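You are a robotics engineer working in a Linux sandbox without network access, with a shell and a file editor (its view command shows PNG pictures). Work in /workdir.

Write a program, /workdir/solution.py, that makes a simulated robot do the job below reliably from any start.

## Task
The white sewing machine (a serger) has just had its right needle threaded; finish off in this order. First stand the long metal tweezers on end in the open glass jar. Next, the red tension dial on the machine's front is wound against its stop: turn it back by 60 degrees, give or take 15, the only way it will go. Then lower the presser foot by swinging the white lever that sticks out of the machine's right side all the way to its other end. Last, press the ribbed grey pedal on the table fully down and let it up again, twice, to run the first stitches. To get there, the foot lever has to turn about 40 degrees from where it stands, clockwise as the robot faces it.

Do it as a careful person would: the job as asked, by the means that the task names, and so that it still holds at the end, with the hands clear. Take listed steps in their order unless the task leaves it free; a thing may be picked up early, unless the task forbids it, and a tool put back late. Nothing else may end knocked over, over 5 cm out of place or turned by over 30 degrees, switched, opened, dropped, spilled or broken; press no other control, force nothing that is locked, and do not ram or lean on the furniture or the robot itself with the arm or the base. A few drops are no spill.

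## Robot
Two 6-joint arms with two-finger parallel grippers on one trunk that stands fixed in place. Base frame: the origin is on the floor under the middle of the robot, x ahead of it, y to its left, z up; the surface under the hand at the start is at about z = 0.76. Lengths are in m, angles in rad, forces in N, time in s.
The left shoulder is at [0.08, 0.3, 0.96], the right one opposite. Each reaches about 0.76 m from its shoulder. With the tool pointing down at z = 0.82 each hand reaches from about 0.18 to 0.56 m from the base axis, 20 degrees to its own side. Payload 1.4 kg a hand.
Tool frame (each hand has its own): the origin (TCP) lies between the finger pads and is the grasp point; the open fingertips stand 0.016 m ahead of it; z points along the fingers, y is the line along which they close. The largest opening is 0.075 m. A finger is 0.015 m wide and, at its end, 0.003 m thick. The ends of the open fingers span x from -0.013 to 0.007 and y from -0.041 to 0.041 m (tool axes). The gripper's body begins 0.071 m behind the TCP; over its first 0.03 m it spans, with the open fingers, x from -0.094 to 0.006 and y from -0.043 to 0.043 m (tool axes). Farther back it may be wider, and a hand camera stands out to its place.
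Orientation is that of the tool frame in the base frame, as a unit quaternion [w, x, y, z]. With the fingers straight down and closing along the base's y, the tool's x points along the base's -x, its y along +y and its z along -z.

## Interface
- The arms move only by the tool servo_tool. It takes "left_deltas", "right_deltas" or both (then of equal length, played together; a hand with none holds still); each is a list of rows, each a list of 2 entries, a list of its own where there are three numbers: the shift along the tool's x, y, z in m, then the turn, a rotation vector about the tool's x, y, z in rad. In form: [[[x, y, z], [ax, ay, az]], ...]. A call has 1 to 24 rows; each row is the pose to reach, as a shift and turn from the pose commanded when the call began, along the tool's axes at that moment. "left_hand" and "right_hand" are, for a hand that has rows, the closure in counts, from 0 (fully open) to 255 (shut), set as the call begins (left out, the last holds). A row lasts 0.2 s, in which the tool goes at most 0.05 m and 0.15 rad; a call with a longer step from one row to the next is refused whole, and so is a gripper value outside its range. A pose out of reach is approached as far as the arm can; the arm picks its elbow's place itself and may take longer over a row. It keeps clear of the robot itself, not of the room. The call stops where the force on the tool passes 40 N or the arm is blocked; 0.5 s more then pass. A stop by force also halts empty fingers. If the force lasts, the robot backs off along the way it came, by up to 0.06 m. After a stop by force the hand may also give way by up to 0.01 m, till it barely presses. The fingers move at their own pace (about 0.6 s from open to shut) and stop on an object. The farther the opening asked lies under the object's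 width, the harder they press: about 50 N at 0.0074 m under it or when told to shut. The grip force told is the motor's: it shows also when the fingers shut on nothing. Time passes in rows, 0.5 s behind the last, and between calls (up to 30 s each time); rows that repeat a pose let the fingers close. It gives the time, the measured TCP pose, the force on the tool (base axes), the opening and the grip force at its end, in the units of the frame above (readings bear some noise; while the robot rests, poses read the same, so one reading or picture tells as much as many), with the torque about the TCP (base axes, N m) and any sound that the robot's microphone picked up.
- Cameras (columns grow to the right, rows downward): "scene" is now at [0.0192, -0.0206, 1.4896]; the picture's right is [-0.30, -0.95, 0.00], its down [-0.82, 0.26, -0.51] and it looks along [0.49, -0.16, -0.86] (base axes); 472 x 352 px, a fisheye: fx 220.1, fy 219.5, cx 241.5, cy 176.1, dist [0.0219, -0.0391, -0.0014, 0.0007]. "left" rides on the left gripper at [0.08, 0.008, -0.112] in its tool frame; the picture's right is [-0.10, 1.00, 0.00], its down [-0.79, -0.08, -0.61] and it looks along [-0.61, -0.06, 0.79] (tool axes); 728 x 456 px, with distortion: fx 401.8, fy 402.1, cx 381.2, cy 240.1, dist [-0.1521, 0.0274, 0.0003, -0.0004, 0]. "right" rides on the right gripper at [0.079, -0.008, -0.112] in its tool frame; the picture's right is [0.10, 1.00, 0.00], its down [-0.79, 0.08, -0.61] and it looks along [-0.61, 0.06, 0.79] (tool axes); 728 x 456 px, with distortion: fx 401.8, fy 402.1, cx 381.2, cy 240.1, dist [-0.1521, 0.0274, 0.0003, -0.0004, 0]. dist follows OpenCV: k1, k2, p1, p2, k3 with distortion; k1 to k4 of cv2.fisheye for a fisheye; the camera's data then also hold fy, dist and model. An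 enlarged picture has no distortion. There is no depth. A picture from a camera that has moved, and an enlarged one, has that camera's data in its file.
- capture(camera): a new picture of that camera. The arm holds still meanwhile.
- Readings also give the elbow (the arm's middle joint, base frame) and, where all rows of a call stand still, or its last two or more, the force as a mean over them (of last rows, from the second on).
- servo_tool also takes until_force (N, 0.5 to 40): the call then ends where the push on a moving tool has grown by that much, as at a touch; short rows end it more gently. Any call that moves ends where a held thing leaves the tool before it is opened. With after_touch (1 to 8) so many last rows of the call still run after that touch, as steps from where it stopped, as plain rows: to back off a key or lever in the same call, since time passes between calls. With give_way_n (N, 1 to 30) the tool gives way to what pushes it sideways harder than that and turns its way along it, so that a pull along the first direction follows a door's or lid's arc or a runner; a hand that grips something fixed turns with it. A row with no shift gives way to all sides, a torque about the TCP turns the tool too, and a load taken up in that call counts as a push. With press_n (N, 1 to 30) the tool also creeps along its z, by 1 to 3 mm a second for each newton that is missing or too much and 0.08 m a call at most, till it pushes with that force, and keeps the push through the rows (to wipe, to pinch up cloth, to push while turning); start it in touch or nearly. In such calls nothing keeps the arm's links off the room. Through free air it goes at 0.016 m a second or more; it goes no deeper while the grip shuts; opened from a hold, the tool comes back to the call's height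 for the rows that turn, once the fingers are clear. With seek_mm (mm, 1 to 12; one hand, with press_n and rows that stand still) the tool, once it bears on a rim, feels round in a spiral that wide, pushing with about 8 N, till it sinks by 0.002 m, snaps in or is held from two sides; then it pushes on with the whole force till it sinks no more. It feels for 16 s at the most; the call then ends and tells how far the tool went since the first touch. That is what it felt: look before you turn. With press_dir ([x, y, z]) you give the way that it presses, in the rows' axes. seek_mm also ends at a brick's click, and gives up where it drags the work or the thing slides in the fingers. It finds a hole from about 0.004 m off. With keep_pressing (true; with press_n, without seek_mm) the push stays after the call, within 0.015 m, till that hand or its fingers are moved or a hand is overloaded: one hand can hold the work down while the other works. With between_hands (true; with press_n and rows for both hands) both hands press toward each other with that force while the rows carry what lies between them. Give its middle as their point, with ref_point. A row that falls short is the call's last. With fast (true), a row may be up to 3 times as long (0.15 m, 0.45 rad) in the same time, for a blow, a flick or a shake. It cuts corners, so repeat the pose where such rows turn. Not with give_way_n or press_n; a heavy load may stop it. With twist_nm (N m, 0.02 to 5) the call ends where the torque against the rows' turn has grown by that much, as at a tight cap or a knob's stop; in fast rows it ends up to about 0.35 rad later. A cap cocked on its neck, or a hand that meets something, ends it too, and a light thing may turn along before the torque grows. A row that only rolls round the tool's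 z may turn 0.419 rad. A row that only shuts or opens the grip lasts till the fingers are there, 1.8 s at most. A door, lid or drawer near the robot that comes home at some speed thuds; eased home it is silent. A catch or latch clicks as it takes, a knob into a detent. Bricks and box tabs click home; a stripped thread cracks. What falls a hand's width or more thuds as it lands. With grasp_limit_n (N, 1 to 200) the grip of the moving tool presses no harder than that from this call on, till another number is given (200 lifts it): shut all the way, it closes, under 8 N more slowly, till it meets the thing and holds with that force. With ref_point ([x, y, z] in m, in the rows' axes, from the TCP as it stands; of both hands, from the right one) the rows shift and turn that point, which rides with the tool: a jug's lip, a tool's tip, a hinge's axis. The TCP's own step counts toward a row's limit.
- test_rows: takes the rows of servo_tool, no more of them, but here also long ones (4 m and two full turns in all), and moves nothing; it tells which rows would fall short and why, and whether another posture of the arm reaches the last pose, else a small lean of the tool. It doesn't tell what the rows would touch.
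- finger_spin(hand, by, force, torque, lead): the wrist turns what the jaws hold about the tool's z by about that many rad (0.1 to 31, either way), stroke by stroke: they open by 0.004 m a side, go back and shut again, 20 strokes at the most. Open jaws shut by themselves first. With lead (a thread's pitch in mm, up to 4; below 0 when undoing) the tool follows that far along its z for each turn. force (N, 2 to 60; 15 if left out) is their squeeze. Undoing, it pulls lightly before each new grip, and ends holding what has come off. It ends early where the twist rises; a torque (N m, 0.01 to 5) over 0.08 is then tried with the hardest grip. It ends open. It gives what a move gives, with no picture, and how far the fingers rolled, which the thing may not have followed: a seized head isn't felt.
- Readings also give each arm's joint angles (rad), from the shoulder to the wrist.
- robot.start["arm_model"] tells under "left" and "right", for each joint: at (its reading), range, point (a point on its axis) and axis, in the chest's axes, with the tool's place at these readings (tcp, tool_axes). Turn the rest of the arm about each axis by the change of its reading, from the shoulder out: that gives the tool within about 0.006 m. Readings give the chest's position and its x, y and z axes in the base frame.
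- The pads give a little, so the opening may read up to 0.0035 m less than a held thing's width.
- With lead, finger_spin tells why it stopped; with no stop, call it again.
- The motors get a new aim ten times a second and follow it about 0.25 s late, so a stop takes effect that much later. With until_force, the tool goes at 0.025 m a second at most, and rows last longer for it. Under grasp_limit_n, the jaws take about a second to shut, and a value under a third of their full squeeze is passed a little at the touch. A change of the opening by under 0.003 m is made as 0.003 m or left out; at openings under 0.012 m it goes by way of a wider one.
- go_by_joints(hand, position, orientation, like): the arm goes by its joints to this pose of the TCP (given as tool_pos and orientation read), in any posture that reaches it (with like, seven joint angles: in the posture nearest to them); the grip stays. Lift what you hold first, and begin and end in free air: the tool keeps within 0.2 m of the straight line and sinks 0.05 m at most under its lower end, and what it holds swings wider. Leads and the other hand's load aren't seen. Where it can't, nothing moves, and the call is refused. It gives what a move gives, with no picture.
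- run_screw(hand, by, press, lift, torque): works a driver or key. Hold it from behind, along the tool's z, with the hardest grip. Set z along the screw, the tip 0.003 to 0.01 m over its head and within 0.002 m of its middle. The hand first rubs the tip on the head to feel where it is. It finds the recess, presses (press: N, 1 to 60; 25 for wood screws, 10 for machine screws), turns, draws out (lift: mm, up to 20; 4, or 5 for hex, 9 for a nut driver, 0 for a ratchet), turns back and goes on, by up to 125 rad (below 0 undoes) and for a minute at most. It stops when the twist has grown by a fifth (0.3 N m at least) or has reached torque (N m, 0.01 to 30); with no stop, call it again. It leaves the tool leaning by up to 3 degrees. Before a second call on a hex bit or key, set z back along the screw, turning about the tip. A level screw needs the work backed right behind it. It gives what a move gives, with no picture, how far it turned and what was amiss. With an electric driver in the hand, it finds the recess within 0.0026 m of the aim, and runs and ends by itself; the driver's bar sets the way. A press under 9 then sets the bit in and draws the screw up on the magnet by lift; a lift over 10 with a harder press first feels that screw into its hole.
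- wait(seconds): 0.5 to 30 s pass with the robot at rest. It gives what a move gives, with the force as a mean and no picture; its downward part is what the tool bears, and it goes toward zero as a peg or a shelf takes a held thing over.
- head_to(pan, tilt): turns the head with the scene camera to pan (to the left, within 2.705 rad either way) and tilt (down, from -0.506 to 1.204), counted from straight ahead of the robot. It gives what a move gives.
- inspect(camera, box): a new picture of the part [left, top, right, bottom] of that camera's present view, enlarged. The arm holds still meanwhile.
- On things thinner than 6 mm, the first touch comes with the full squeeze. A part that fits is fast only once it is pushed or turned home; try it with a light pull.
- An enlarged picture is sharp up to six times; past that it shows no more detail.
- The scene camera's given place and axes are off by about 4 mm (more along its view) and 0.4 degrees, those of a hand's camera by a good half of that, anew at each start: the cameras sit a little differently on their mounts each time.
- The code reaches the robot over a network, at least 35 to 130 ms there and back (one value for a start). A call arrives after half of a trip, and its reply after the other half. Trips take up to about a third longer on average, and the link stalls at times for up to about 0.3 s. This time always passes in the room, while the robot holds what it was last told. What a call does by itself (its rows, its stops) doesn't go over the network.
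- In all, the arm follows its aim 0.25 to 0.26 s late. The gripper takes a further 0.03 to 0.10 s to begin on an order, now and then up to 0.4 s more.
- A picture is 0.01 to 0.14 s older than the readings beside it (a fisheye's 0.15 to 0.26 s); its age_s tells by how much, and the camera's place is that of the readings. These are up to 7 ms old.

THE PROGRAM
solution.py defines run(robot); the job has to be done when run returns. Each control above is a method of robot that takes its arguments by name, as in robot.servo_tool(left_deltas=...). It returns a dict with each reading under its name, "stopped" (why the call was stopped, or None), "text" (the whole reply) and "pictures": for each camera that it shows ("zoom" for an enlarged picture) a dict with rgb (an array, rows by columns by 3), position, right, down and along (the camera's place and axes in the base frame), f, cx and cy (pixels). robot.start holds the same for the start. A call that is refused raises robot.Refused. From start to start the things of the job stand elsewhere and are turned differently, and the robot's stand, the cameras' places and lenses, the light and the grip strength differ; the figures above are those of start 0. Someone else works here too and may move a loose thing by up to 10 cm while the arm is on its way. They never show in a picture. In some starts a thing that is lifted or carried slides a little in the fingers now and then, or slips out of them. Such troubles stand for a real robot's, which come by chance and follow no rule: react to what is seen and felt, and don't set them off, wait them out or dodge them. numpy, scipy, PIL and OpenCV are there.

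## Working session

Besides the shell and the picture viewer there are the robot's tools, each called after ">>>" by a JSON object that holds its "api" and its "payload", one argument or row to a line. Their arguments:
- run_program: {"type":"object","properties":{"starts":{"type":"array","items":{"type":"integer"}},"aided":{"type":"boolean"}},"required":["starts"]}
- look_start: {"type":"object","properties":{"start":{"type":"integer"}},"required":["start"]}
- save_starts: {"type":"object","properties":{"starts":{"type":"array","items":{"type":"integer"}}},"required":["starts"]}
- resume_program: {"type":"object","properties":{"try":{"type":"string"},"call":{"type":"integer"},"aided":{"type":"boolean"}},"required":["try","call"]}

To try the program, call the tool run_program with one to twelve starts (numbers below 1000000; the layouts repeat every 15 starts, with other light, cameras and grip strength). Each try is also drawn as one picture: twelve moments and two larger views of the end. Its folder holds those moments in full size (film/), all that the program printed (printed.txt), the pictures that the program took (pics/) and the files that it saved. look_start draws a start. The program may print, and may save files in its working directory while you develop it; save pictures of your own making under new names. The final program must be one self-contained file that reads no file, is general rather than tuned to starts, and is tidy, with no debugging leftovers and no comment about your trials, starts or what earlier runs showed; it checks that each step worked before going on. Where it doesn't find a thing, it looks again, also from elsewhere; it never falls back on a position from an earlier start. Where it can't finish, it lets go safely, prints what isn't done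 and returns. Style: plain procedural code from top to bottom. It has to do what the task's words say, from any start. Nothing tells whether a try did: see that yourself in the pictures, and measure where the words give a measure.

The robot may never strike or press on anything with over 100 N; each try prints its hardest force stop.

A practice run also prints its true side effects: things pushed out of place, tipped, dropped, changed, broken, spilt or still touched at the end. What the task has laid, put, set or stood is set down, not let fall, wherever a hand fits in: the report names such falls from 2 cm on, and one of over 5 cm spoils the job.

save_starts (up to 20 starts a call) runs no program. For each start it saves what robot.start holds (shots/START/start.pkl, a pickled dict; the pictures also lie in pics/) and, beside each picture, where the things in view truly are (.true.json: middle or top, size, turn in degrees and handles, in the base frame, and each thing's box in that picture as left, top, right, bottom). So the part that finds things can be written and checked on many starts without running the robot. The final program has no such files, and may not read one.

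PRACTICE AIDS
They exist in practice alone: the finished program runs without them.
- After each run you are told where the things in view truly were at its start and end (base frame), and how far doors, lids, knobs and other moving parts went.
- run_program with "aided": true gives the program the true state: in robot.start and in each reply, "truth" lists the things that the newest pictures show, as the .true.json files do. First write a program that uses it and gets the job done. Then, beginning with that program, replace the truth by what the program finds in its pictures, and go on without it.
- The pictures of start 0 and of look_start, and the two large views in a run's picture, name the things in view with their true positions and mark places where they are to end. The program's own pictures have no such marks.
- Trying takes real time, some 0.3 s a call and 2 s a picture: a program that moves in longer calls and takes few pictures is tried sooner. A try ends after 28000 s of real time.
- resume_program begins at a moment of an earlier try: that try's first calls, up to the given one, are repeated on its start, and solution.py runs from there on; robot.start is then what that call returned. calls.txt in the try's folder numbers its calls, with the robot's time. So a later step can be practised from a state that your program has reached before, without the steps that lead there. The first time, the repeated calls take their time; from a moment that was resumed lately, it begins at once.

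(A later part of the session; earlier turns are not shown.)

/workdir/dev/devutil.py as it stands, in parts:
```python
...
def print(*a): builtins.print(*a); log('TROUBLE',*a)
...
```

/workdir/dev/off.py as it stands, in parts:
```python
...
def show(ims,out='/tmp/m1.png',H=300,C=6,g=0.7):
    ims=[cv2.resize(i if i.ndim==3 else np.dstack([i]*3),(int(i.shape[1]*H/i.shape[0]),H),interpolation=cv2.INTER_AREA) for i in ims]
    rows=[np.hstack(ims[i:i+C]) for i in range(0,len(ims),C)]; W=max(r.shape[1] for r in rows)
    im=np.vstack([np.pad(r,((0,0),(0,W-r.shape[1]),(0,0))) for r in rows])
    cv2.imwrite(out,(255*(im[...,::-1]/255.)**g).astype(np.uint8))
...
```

```bash
cd /workdir; ls dev runs | head -80; ls runs | grep 032
```

```text
dev:
build.sh
cal.pkl
calib_dev.py
chk.py
common.py
devutil.py
e0.py
e1.py
e10.py
e11.py
e12.py
e13.py
e14.py
e15.py
e16.py
e2.py
e3.py
e4.py
e5.py
e6.py
e7.py
e8.py
e9.py
edit.py
fin.py
layouts.py
lib0.py
mkcal.py
mont.py
off.py
old
p1_head.py
p2_geom.py
p3_move.py
p4_cam.py
p5_plan.py
p6_see.py
p7_find.py
p8_tweezers.py
p9_controls.py
t_cal.py
t_dial.py
t_dial2.py
t_end.py
t_end2.py
t_end3.py
t_jar.py
t_plan.py
t_strip.py
t_tw.py

runs:
002_start1
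003_start0
004_start0
005_start1
005_start10
005_start12
005_start13
005_start2
005_start4
005_start5
005_start8
006_start9
007_start0
007_start4
008_start0
008_start13
008_start7
009_start0
009_start13
009_start7
010_start0
010_start5
011_start1
011_start11
011_start4
012_start18
012_start24
032_start35
032_start50
032_start51
032_start65
032_start73
```

```bash
cd /workdir; for s in 51 73; do echo == $s; grep -E "read|grip|choose|TROUBLE|reply" runs/032_start*$s*/log.txt | cut -c1-220 | head -50; done
```

```text
== 51
32s choose ('left', 1)
92s reply None ['left hand out of reach, approached as far as the arm can: row 1 (row 1: the arm is stretched; short by 0.005 m and 0.0 rad)']
99s read (-60.0, array([ 0. ,  2.9, 11.7]))
110s read (-60.0, array([0. , 0.8, 6.7]))
124s reply None ['left hand out of reach, approached as far as the arm can: row 2 (row 2: the arm is stretched; short by 0.003 m and 0.0 rad)']
131s grip at [-11.1  10.6  -7.8] [-3.2  3.4  0.6] -0.0 -60.0
134s grip turned [-13.7  13.6  -0.8] [-4.1  5.3 -1.4] -0.0 -28.9
136s reply None ['left hand out of reach, approached as far as the arm can: row 1 (row 1: the arm is stretched; short by 0.0 m and 0.07 rad)']
141s reply None ['left hand out of reach, approached as far as the arm can: row 1 (row 1: the arm is stretched; short by 0.003 m and 0.017 rad)']
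147s read (-29.0, array([-0. , -0.7, -1.8]))
161s reply None ['left hand out of reach, approached as far as the arm can: row 3 (row 3: the arm is stretched; short by 0.004 m and 0.0 rad)']
170s grip at [-11.   10.9  -4.8] [-1.8  1.1 -0.1] -0.0 -29.0
171s reply None ['left hand out of reach, approached as far as the arm can: row 1 (row 1: the arm is stretched; short by 0.003 m and 0.087 rad)']
172s grip turned [-11.   10.9  -4.8] [-1.8  1.7 -0.6] -0.0 -29.0
177s reply None ['left hand out of reach, approached as far as the arm can: row 5 (row 5: the arm is stretched; short by 0.008 m and 0.087 rad)']
185s read (-29.0, array([-0. ,  1.8, -1. ]))
205s grip at [-9.3 11.6 -3.9] [ 1.8 -2.6 -0.1] -0.0 -29.0
207s reply None ['heard: click']
208s grip turned [-10.3  12.9   3.7] [ 5.7 -4.7 -1.9] -0.0 -1.4
213s reply None ['left hand out of reach, approached as far as the arm can: row 5 (row 5: the arm is stretched; short by 0.003 m and 0.052 rad)']
221s read (0.0, array([ 0. ,  0.4, -0.2]))
== 73
38s choose ('left', 1)
93s read (-60.5, array([-0. ,  4.7,  1. ]))
102s grip at [-7.9  7.9 -6.1] [-5.2 -3.4  1. ] 0.0 -60.0
103s grip turned [-7.9  7.9 -6.1] [-4.9 -3.   0.4] 0.0 -60.0
110s read (-60.0, array([ 0. , -2.3,  0.1]))
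120s grip at [-6.2  6.6 -4.6] [-2.5 -0.4  0.3] 0.0 -60.0
124s grip turned [-5.6  7.8  1.5] [-0.1 -0.4 -2.6] 0.0 -30.1
131s read (-31.0, array([0. , 0. , 0.1]))
140s grip at [-5.9  7.3 -4.4] [-3.  -1.4  0.7] 0.0 -30.0
142s reply None ['heard: click']
143s grip turned [-5.7  7.4  0.6] [-0.7 -0.8 -2.1] 0.0 -1.3
150s read (0.0, array([ 0. , -0.1,  0.1]))
```

```bash
cd /workdir; cat dev/p9_controls.py
```

```text
# ---------------------------------------------------------------- the dial, the lever and the pedal

def choose(ways):
    """Of the ways (hand, manner, poses) to do something, the roomiest: its hand, ready to go, and its manner."""
    def worth(way):
        room = pose_room(way[0], way[2], HAND_BALLS[1:])
        return room + 0.3 * (room > 0.3 and len(arms[way[0]]["sightings"]) > 0)

    best = max(ways, key=worth)
    if worth(best) <= 0:
        raise RuntimeError("it is out of reach")
    return best[:2]


def dial_pose(camera_side, roll, gap):
    """The pose with the TCP about `gap` before the red dial's face, the fingers over and under it but for a roll.

    The fingers widen away from the camera. Where that edge faces the green dial (camera side 1), they
    lean it away on coming close.
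    """
    lean = 0.35 if camera_side > 0 and gap < 0.03 else 0.0
    rolled = world["axes"] @ turn_about(0, roll)
    axes = rolled @ turn_about(2, -lean) @ [[0, 0, 1], [camera_side, 0, 0], [0, camera_side, 0]]
    corner = world["dial"] + rolled @ [FINGERTIP - gap, camera_side * FINGER_EDGE + 0.002, 0]
    return corner - axes @ [FINGER_EDGE, 0, FINGERTIP], axes


def read_dial(robot, hand, camera_side):
    """The angle of the red dial's mark. The same close look sets the dial's place right."""
    for roll in (0.0, 0.25, -0.25):
        settle(robot, hand, *dial_pose(camera_side, roll, 0.035), within=0.003)
        seen = see_pointer(hand_look(robot, hand, world["dial"], 0.03))
        if seen and np.linalg.norm(seen[1] - world["dial"]) < 0.012:
            angle, world["dial"] = seen
            return angle
    raise RuntimeError("the red dial's mark isn't to be seen")


def turn_dial(robot):
    """Turn the red dial away from its stop in short bites, till its mark shows the angle asked for."""
    ways = [(hand, side, [dial_pose(side, roll, gap) for roll in (-0.3, 0.3) for gap in (0.005, 0.022, 0.07)])
            for side in (-1, 1) for hand in SIDE]
    safest = [way for way in ways if way[1] < 0 and pose_room(way[0], way[2], HAND_BALLS[1:]) > 0.3]
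    hand, side = choose(safest or ways)
    ready(robot, hand)
    travel(robot, hand, joints_for(hand, *dial_pose(side, 0.0, 0.07)))
    set_opening(robot, hand, 0.05)
    angle = read_dial(robot, hand, side)
    goal = world.setdefault("dial goal", angle - np.sign(angle) * DIAL_TURN)
    for _ in range(7):
        if abs(goal - angle) < np.radians(5):
            break
        bite = np.clip(goal - angle, -0.58, 0.58)
        for gap in (0.022, 0.005):
            settle(robot, hand, *dial_pose(side, -bite / 2, gap), within=0.0015, step=0.005)
        set_opening(robot, hand, 0.0)
        if now[hand + "_finger_gap"] > DIAL_RADIUS:
            tcp, axes = pose(hand)
            spin = turn(world["axes"][:, 0] * bite)
            move(robot, hand, world["dial"] + spin @ (tcp - world["dial"]), spin @ axes)
        set_opening(robot, hand, 0.05)
        tcp, axes = pose(hand)
        move(robot, hand, tcp - 0.03 * axes[:, 2], axes, step=0.008)
        angle = read_dial(robot, hand, side)
    settle(robot, hand, *dial_pose(side, 0.0, 0.07), within=0.01)
    if abs(goal - angle) > np.radians(10):
        raise RuntimeError(f"the dial's mark is {np.degrees(abs(goal - angle)):.0f} degrees from where it should be")


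def lever_pose(manner, angle, over=0.0, back=0.0):
    """The pose in which the side of the shut fingers lies on the lever's thumb plate, or `over` it."""
    yaw, pitch = manner
    lever = turn_about(0, -angle)
    axes = world["axes"] @ turn_about(2, yaw) @ turn_about(1, pitch) @ lever @ [[0, 0, 1], [1, 0, 0], [0, 1, 0]]
    place = at_machine(LEVER_PIVOT + lever @ [-0.006, -LEVER_OUT + 0.003, LEVER_TOP + 0.005])
    return place + over * UP - back * axes[:, 2], axes


def lower_foot(robot):
    """Come down on the lever's thumb plate and press it along its arc to the stop."""
    overs = np.arange(0.026, 0, -0.001)
    arc = np.arange(LEVER_UP, LEVER_DOWN - 0.26, -0.02)
    manners = np.radians([[20, 15], [35, 15], [10, 15], [20, 30], [10, 30]])
    hand, manner = choose([(hand, manner, [lever_pose(manner, LEVER_UP, overs[0], back) for back in (0.07, 0.0)]
                            + [lever_pose(manner, LEVER_DOWN)]) for manner in manners for hand in SIDE])
    ready(robot, hand)
    travel(robot, hand, joints_for(hand, *lever_pose(manner, LEVER_UP, overs[0], 0.07)), within=0.004)
    set_opening(robot, hand, 0.0)
    course = [lever_pose(manner, LEVER_UP, over) for over in overs] + [lever_pose(manner, angle) for angle in arc]
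    least = len(overs) + np.sum(arc > LEVER_DOWN + 0.3)
    settle(robot, hand, *course[0], within=0.004, step=0.01)
    reached = push_home(robot, hand, course, least)
    settle(robot, hand, *lever_pose(manner, LEVER_DOWN, 0.03), within=0.008)
    settle(robot, hand, *lever_pose(manner, LEVER_DOWN, 0.03, 0.07), within=0.01)
    if not least <= reached < len(course) - 3:
        raise RuntimeError("the fingers didn't come to rest on the lever at its lower end")


def pedal_pose(manner, over):
    """The pose in which the shut fingertips are `over` the raised end of the pedal."""
    heading, tilt = manner
    middle, slope = world["pedal"]
    axes = turn_about(2, heading) @ turn_about(1, np.pi - tilt)
    return middle + slope @ [0.04, 0, 0] + UP * over - FINGERTIP * axes[:, 2], axes


def press_pedal(robot):
    """Press the pedal to its stop and let it up again, twice."""
    for hand in SIDE:
        rest(robot, hand)
    world["pedal"] = find(robot, "pedal", see_pedal)
    manners = list(product(np.radians([0, -45, 45, -90, 90]), (0.0, 0.2, 0.4)))
    hand, manner = choose([(hand, manner, [pedal_pose(manner, over) for over in (0.1, -0.025)])
                           for manner in manners for hand in SIDE])
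    ready(robot, hand)
    set_opening(robot, hand, 0.075)
    picture = look_from_above(robot, hand, world["pedal"][0], 0.09, joints_for(hand, *pedal_pose(manner, 0.1)))
    if picture:
        score, *pedal = see_pedal(picture, world["pedal"][0], 0.1)
        if score < HINT or np.linalg.norm(pedal[0] - world["pedal"][0]) > 0.04:
            raise RuntimeError("the pedal isn't where it was")
        world["pedal"] = pedal
    set_opening(robot, hand, 0.0)
    travel(robot, hand, joints_for(hand, *pedal_pose(manner, 0.1)))
    overs = np.arange(0.02, -0.047, -0.001)
    while world["presses"] < 2:
        settle(robot, hand, *pedal_pose(manner, overs[0]), within=0.003, step=0.015)
        over = overs[push_home(robot, hand, [pedal_pose(manner, over) for over in overs], np.sum(overs > -0.012))]
        settle(robot, hand, *pedal_pose(manner, 0.05), within=0.008, step=0.01)
        if not -0.043 < over < -0.012:
            raise RuntimeError("the fingers didn't come to rest on the pedal at its stop")
        world["presses"] += 1


# ---------------------------------------------------------------- the job

def withdraw(robot, hand):
    """Draw the hand back and up from what it was at, and put the arm away."""
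    if np.abs(joints(hand) - RAISED).max() > 0.15:
        tcp, axes = pose(hand)
        for back, rise in ((0.06, 0.05), (0.06, 0.0), (0.0, 0.06)):
            clear = (tcp - back * axes[:, 2] + rise * UP, axes)
            if pose_room(hand, [clear]) > 0:
                settle(robot, hand, *clear, within=0.01)
                break
        rest(robot, hand)


def let_go(robot):
    """Lay down what a hand may still hold where it was taken, and put both arms away."""
    if "taken" in world:
        hand, high, (out, axes) = world["taken"]
        tcp, turned = pose(hand)
        if np.linalg.norm((tcp - out)[:2]) > 0.04:
            settle(robot, hand, np.r_[tcp[:2], max(tcp[2], TABLE + JAR_HEIGHT + TWEEZERS_LENGTH)], turned, within=0.01)
            travel(robot, hand, joints_for(hand, *high))
        settle(robot, hand, out - UP * 0.008, axes, within=0.004)
        set_opening(robot, hand, 0.04)
        del world["taken"]
    for hand in SIDE:
        withdraw(robot, hand)


def get_bearings(robot):
    find_machine(robot)
    world["pedal"] = find(robot, "pedal", see_pedal)


def run(robot):
    steps = [("find the serger and its pedal", get_bearings, 2),
             ("stand the tweezers in the jar", stand_tweezers, 7),
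             ("turn the red dial back", turn_dial, 3),
             ("lower the presser foot", lower_foot, 3),
             ("press the pedal twice", press_pedal, 4)]
    try:
        raise_arms(robot)
        while steps:
            name, step, tries = steps[0]
            try:
                step(robot)
                steps.pop(0)
            except (RuntimeError, robot.Refused) as trouble:
                print(f"Trouble at the step '{name}': {trouble}.")
                let_go(robot)
                if tries == 1:
                    break
                steps[0] = (name, step, tries - 1)
        let_go(robot)
    except (RuntimeError, robot.Refused) as trouble:
        print(f"The arms can't be put away: {trouble}.")
    if steps:
        print("Not done: " + "; ".join(name for name, _, _ in steps) + ".")
```

```bash
cd /workdir; sed -n 1,200p runs/032_start73/calls.txt | awk '$0 ~ /./' | cut -c1-230 | sed -n 70,105p
```

```text
70 84.6 s servo_tool
71 85.8 s wait
72 85.9 s capture
73 86.1 s inspect
74 87.8 s servo_tool
75 89.5 s servo_tool
76 90.5 s servo_tool
77 91.5 s servo_tool
78 92.7 s wait
79 92.8 s capture
80 93.0 s inspect
81 95.5 s servo_tool
82 96.4 s servo_tool
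83 97.8 s servo_tool
84 98.7 s servo_tool
85 100.5 s servo_tool
86 101.7 s wait
87 101.8 s capture
88 102.0 s inspect
89 103.2 s wait
90 103.3 s capture
91 103.4 s inspect
92 105.3 s servo_tool
93 106.8 s servo_tool
94 108.5 s servo_tool
95 109.3 s servo_tool
96 110.5 s wait
97 110.7 s capture
98 110.8 s inspect
99 113.3 s servo_tool
100 114.4 s servo_tool
101 115.8 s servo_tool
102 116.9 s servo_tool
103 117.7 s servo_tool
104 119.4 s servo_tool
105 120.5 s wait
```

```bash
cd /workdir; cat dev/e16.py; ls runs/032_start73; cat dev/mont.py | head -40; sed -n 1,60p dev/p1_head.py
```

```text
def stand_tweezers(robot): pass
def lower_foot(robot): pass
def press_pedal(robot): pass
_so=set_opening
def set_opening(robot,hand,opening,**k):
    def snap(n):
        p=hand_look(robot,hand,world['dial'],0.045); keep('grip',p,pose=pose(hand),hand=hand)
        log(n,((pose(hand)[0]-world['dial'])@world['axes']*1000).round(1),force(hand),tr('green tension dial'),tr('red tension dial'))
    if opening==0.05 and now[hand+'_finger_gap']<0.03: snap('grip turned')
    r=_so(robot,hand,opening,**k)
    if opening==0: snap('grip at')
    return r
_ch=choose
def choose(ways):
    r=_ch([(h,1,[dial_pose(1,roll,gap) for roll in (-.3,.3) for gap in (.005,.022,.07)]) for h in SIDE]); return r
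REC.pkl
calls.txt
film
film.png
log.txt
pics
printed.txt
solution.py
import sys,cv2,numpy as np
# usage: mont.py out height cols gain files...
out,H,C,g=sys.argv[1],int(sys.argv[2]),int(sys.argv[3]),float(sys.argv[4]); ims=[]
for f in sys.argv[5:]:
    im=cv2.imread(f); im=cv2.resize(im,(int(im.shape[1]*H/im.shape[0]),H),interpolation=cv2.INTER_AREA)
    im=(255*(im/255.)**g).astype(np.uint8)
    p=f.split('/'); cv2.putText(im,(p[-3].split('start')[-1]+':' if len(p)>2 else '')+p[-1][:-4],(3,14),0,0.45,(0,255,255),1); ims.append(im)
rows=[np.hstack(ims[i:i+C]) for i in range(0,len(ims),C)]; W=max(r.shape[1] for r in rows)
cv2.imwrite(out,np.vstack([np.pad(r,((0,0),(0,W-r.shape[1]),(0,0))) for r in rows]))
"""Finish off at the serger: tweezers into the jar, red dial back, foot lever down, pedal twice.

The head camera finds the things; the hand cameras and touch do the fine work, since the arms'
readings are a few millimetres and degrees off.
"""
from itertools import product

import cv2
import numpy as np
from scipy.optimize import least_squares
from scipy.spatial.transform import Rotation

UP = np.array([0.0, 0.0, 1.0])
TABLE = 0.76
HEAD = np.array([0.015, 0.0, 1.49])

# The arms: link lengths, joint ranges and balls (x, y, z, radius in tool axes) that cover a hand.
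SIDE = {"left": 1, "right": -1}
OTHER = {"left": "right", "right": "left"}
ARM_BASE = np.array([0.06, 0.3, 0.96])
SHOULDER, UPPER_ARM, FOREARM, WRIST, FOREARM_BEND = 0.02, 0.264, 0.2523, 0.074, 0.240
WRIST_TO_TCP = np.array([0.044, 0.0, 0.165])
JOINT_LOW = np.array([-2.58, -1.535, 0.42, -1.535, 0.035, -2.059])
JOINT_HIGH = np.array([3.01, 2.059, 3.054, 1.535, 3.106, 2.059])
HOME = np.array([0.0, 0.46, 1.62, 1.06, np.pi / 2, 0.0])     # the posture in which the TCP's reading is truest
RAISED = np.array([0.0, -0.6, 1.3, 0.6, np.pi / 2, 0.0])
FINGER_BALLS = np.array([[0, 0, 0.005, 0.012], [-0.012, 0, -0.022, 0.02]])
HAND_BALLS = np.array([
    [-0.02, 0, -0.05, 0.028], [-0.076, 0.018, -0.064, 0.02], [-0.076, -0.018, -0.064, 0.02],
    [-0.044, 0.02, -0.08, 0.033], [-0.044, -0.02, -0.08, 0.033], [-0.044, 0, -0.125, 0.035],
    [-0.044, 0, -0.165, 0.04], [0.035, 0, -0.122, 0.012], [0.087, 0, -0.121, 0.018]])
TOOL_BALLS = np.vstack([FINGER_BALLS, HAND_BALLS])
FINGERTIP, FINGER_EDGE = 0.016, 0.007    # from the TCP to the fingers' end, and to their straight edge
BEAM = ([-0.085, -0.43, 0.785], [0.162, 0.43, 0.862])
ROBOT_BOXES = [BEAM, ([-0.12, -0.05, 0.0], [-0.02, 0.05, 1.6]),                      # the head's mast
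               ([0.02, 0.26, 0.86], [0.1, 0.34, 0.92]), ([0.02, -0.34, 0.86], [0.1, -0.26, 0.92])]    # the arms' feet

# The serger in its own axes: from the red dial's face, x into the machine, y to the left, z up.
DIAL_HEIGHT, DIAL_TURN = 0.266, np.radians(60)
DIAL_RADIUS, DIAL_LENGTH = 0.0088, 0.014
DIAL_MIDDLES = np.array([[DIAL_LENGTH / 2, -0.0263 * k, 0.0] for k in range(4)])
DIAL_COLOURS = [(1, 6, 150), (60, 24, 90), (21, 7, 160), (111, 12, 105)]    # hue, its spread, least saturation
LEVER_PIVOT = np.array([0.079, -0.113, -0.102])
LEVER_UP, LEVER_DOWN = np.radians(36), np.radians(-8)      # above the level
LEVER_OUT, LEVER_TOP = 0.047, 0.015                        # the thumb plate, along and over the lever's line
MACHINE_BOXES = [
    ([0.0, -0.11, -0.27], [0.35, 0.19, 0.06]),          # body
    ([0.05, -0.135, -0.27], [0.35, 0.0, -0.045]),       # knobs and handwheel on its side
    ([-0.09, 0.045, -0.27], [0.02, 0.19, -0.15]),       # bed
    ([-0.18, -0.115, -0.27], [0.02, -0.025, -0.215]),   # open front cover
    ([-0.07, -0.115, -0.27], [0.02, 0.05, -0.21]),
    ([-0.08, -0.48, -0.27], [0.35, -0.1, -0.235]),      # board and cords
    ([-0.2, -0.46, -0.27], [-0.1, -0.365, -0.24]),      # socket
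    ([-0.17, -0.432, -0.27], [-0.1, -0.394, -0.203]),   # plug
    ([0.04, -0.48, -0.27], [0.35, -0.36, -0.12]),       # thread cones
    ([-1.5, -1.0, -1.0], [1.0, -0.48, 1.0])]            # window side

TWEEZERS_LENGTH, GRIP_FROM_END = 0.15, 0.022
JAR_RADIUS, JAR_HEIGHT, JAR_FLOOR = 0.036, 0.098, 0.007
RING_RADIUS, RING_HEIGHT = 0.0285, 0.081      # the golden ring round the jar's neck
```

```bash
cd /workdir; cat dev/devutil.py; cat dev/fin.py; cat dev/build.sh
```

```text
import pickle,builtins
LOG=[]; REC=[]
np.set_printoptions(precision=4,suppress=True,linewidth=200)
def log(*a): LOG.append(f"{now.get('time',0):.0f}s "+' '.join(str(x) for x in a)); open('log.txt','w').write('\n'.join(LOG)+'\n')
def things(r):
    t=r.get('truth',[]); t=t['things'] if isinstance(t,dict) else t
    return {x['name']:x for x in t}
def extra(r): return [l for l in r['text'].split('\n') if not l.startswith(('left_','right_','left joints','right joints','chest','head','time')) and 'times; it has' not in l and 'stops so far' not in l]
def tr(name,key='now'): return things(now).get(name,{}).get(key)
def keep(name,picture,**k): REC.append(dict(name=name,picture=picture,truth=things(now),world=dict(world),arms=dict(arms),**k)); pickle.dump(REC,open('REC.pkl','wb'))
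def print(*a): builtins.print(*a); log('TROUBLE',*a)
def wrap(name,after):
    f=globals()[name]
    def g(*a,**k):
        r=f(*a,**k); after(r,*a,**k); return r
    globals()[name]=g
def _call(r,control,**k):
    e=extra(r)
    if r.get('stopped') or (e and any(x.strip() for x in e) and not r.get('pictures')): log('reply',r.get('stopped'),e)
wrap('call',_call)
def _tw(r,picture,point,reach,*m):
    log('tw','low' if m else f'reach{reach}',round(r[0],2),r[1],round(float(np.degrees(np.arctan2(r[2][1],r[2][0])))),tr('tweezers','centre'),tr('tweezers','yaw'))
    if m or r[0]>HINT: keep('tw',picture,point=point,reach=reach,more=m)
wrap('see_tweezers',_tw)
wrap('see_jar',lambda r,p,pt,reach: log('jar',reach,round(r[0],2),r[1][:2],tr('button jar','centre')))
wrap('see_pedal',lambda r,p,pt,reach: log('pedal seen',reach,round(r[0],2),r[1][:2]))
def _strip(r,picture,empty,start,axes,span,*a):
    log('strip' if span[0]>0 else 'standing',round(r[0],2)); keep('held' if span[0]>0 else 'end',picture,empty=empty)
wrap('see_strip',_strip)
wrap('see_held',lambda r,p,e,hand,t: log('held',now[hand+'_finger_gap'],(r[1][0]-t[0])*1000,r[1][1]))
wrap('see_pointer',lambda r,p: log('read',None if r is None else (round(float(np.degrees(r[0])),1),((r[1]-world['dial'])@world['axes']*1000).round(1))))
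wrap('plan_pick',lambda r,*a: log('pick',r))
wrap('choose',lambda r,*a: log('choose',r))
wrap('push_home',lambda r,robot,hand,course,least,**k: log('pushed',len(course),least,'to',r,force(hand)))
wrap('set_opening',lambda r,robot,hand,o: o==0 and log('shut',hand,now[hand+'_finger_gap']))
for _n in ('get_bearings','stand_tweezers','turn_dial','lower_foot','press_pedal','take_tweezers','aim_at_jar'): wrap(_n,lambda r,*a,_n=_n: log('DONE',_n))
_push_home=push_home
def push_home(robot,hand,course,least,**k):
    places=np.array([t for t,_ in course]); seen=[]; f=play
    def spy(*a,**o):
        r=f(*a,**o); g=np.linalg.norm(places-pose(hand)[0],axis=1); seen.append(f"{np.argmin(g)}/{g.min()*1000:.0f}/{force(hand)[2]:.0f}"); return r
    globals()['play']=spy
    try: return _push_home(robot,hand,course,least,**k)
    finally: globals()['play']=f; log('course',' '.join(seen))
# montage of the last jar look and the last dial look of each try of a run
exec(open('/workdir/dev/off.py').read())
import os
ims=[]
for r in sorted(glob.glob('/workdir/runs/'+sys.argv[1]+'_start*')):
    jar=dial=None; t=np.r_[start_truth(int(r.split('start')[1]))['button jar']['centre'][:2],0.858]
    for f in sorted(glob.glob(r+'/pics/*_zoom.json')):
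        n=int(os.path.basename(f)[:3]); p=loadpic(f[:-5]); h=p['rgb'].shape[0]
        if os.path.exists(f'{r}/pics/{n-1:03d}_scene.json'):
            if np.linalg.norm(project(p,t+UP*0.05)-h/2)<30: jar=p['rgb'][h//5:h-h//10,h//7:h-h//7]
        else:
            reds=colour_spots(p,*DIAL_COLOURS[0])
            if len(reds) and reds[:,2].max()>0.1*h and len(colour_spots(p,*DIAL_COLOURS[1])):
                w=p['rgb'].shape[1]; dial=p['rgb'][:,w//2-h//2:w//2+h//2]
    for i in (jar,dial):
        i=np.zeros((300,300,3),np.uint8) if i is None else cv2.resize(i,(300,300)); cv2.putText(i,r.split('start')[1],(5,30),0,1,(255,255,0),2); ims.append(i)
show(ims,H=240,C=8)
cd /workdir/dev; cat p[0-9]_*.py devutil.py $1 > ../solution.py
```

```bash
cd /workdir; cat dev/off.py; cat > /tmp/g.py <<'E'
exec(open('/workdir/dev/off.py').read())
import pickle
ims=[]
for s in (73,51):
    R=pickle.load(open(f'/workdir/runs/032_start{s}/REC.pkl','rb'))
    for r in R:
        if r['name']=='grip': ims.append(r['picture']['rgb'])
print(len(ims))
show(ims,H=260,C=4)
E
python3 /tmp/g.py; grep shut runs/032_start*/log.txt
```

```text
# offline loader: exec the parts
import sys,json,pickle,glob; sys.path.insert(0,'/workdir/dev')
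for f in sorted(glob.glob('/workdir/dev/p[0-9]*.py')): exec(compile(open(f).read(),f,'exec'))
from lib0 import loadpic, room_of
np.set_printoptions(precision=3,suppress=True,linewidth=200)
def start_truth(s): return {t['name']:t for t in json.load(open(f'/workdir/shots/{s%15}/pics/000_scene.true.json'))['things']}
def room(s): return room_of(start_truth(s))
def show(ims,out='/tmp/m1.png',H=300,C=6,g=0.7):
    ims=[cv2.resize(i if i.ndim==3 else np.dstack([i]*3),(int(i.shape[1]*H/i.shape[0]),H),interpolation=cv2.INTER_AREA) for i in ims]
    rows=[np.hstack(ims[i:i+C]) for i in range(0,len(ims),C)]; W=max(r.shape[1] for r in rows)
    im=np.vstack([np.pad(r,((0,0),(0,W-r.shape[1]),(0,0))) for r in rows])
    cv2.imwrite(out,(255*(im[...,::-1]/255.)**g).astype(np.uint8))
def init(s):
    st=pickle.load(open(f'/workdir/shots/{s%15}/start.pkl','rb')); now.update(st); world.clear(); world.update({"head error": np.zeros(3), "blind headings": []})
    for hand in SIDE:
        arms[hand] = {"error": NO_ERROR, "sightings": [], "first": joints(hand)}
        tcp, axes = pose(hand); picture = st["pictures"][hand]
        arms[hand]["camera"] = (axes.T @ (picture["position"] - tcp), camera_axes(picture) @ axes)
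        now[hand+'_joint angles']=np.insert(RAISED,2,0)
    M,o=room(s); T=start_truth(s)
    world.update(axes=M,dial=o+M@[0.584,-0.022,1.026],pedal=(np.array(T['pedal']['centre'])+[0,0,.005],M@turn_about(1,-0.21)))
    if 'button jar' in T: world['jar']=np.r_[T['button jar']['centre'][:2],0.858]
    return st
12
runs/032_start35/log.txt:86s shut left 0.0162
runs/032_start35/log.txt:105s shut left 0.0162
runs/032_start50/log.txt:92s shut left 0.0162
runs/032_start50/log.txt:111s shut left 0.0161
runs/032_start51/log.txt:130s shut left 0.016
runs/032_start51/log.txt:169s shut left 0.016
runs/032_start51/log.txt:204s shut left 0.016
runs/032_start65/log.txt:99s shut left 0.0163
runs/032_start65/log.txt:121s shut left 0.0161
runs/032_start73/log.txt:100s shut left 0.0
runs/032_start73/log.txt:119s shut left 0.016
runs/032_start73/log.txt:139s shut left 0.016
```

View /tmp/m1.png

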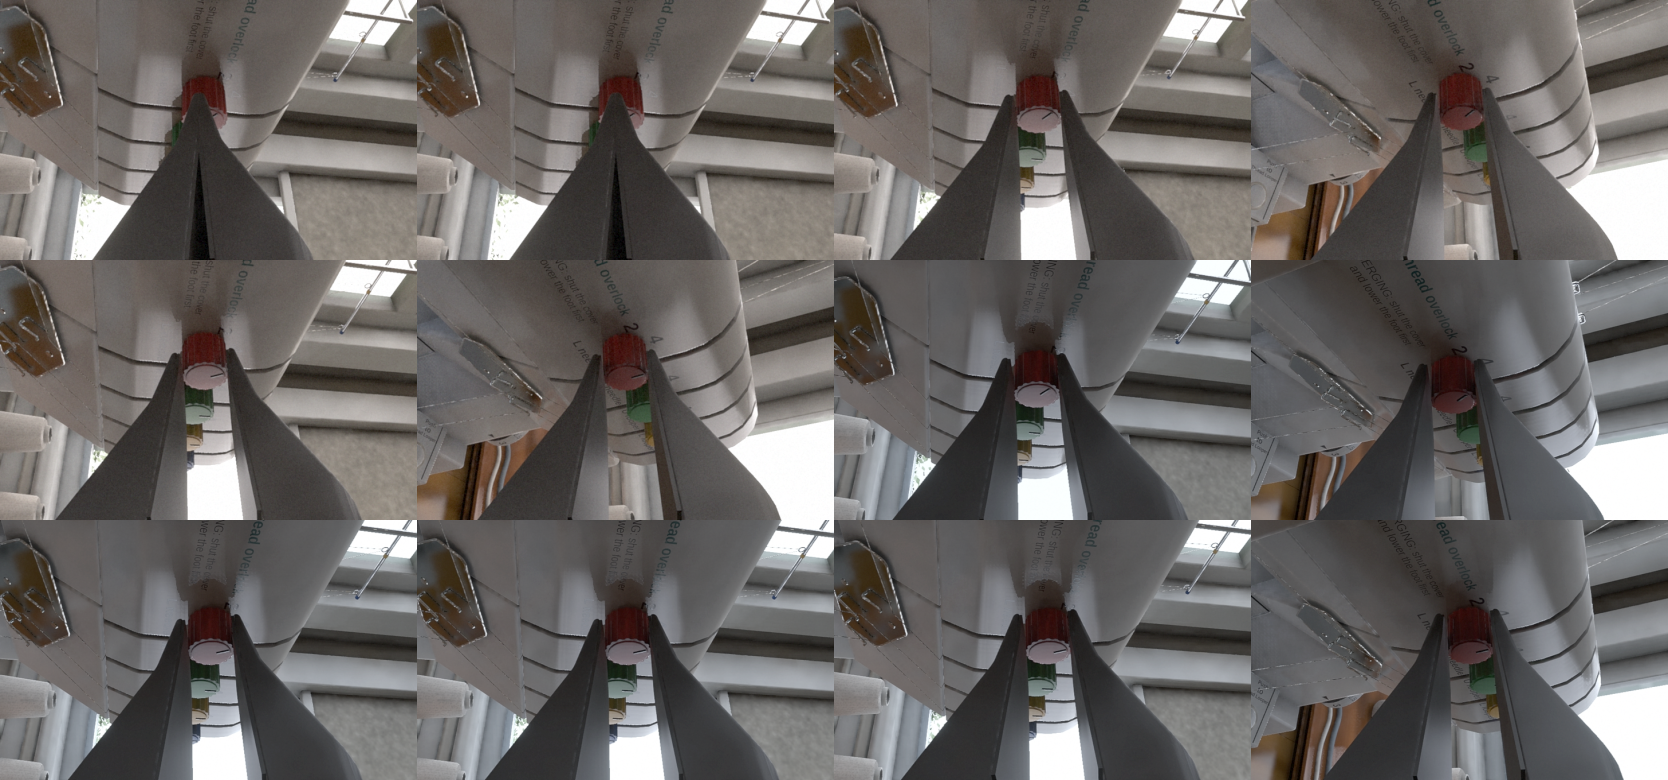

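```bash
cd /workdir; cat dev/p[0-9]_*.py > solution.py; python3 -m py_compile solution.py && echo ok; awk 'length>122' solution.py; wc -l solution.py; cp solution.py dev/old/final_v3.py; grep -nE "truth|open\(|pickle|log\(" solution.py
```

```text
ok
1164 solution.py
602:        blue = cv2.GaussianBlur(np.log(colours[..., 2] + 12), (0, 0), 0.7)
619:    change = cv2.GaussianBlur(np.log(new + 8) - np.log(old + 8), (0, 0), 1.0)
649:    grey = cv2.GaussianBlur(np.log(colours.mean(axis=-1) + 8), (0, 0), 0.8)
665:    red, green, blue = np.moveaxis(np.log(cv2.GaussianBlur(colours, (0, 0), 1.0) + 5), -1, 0)
```

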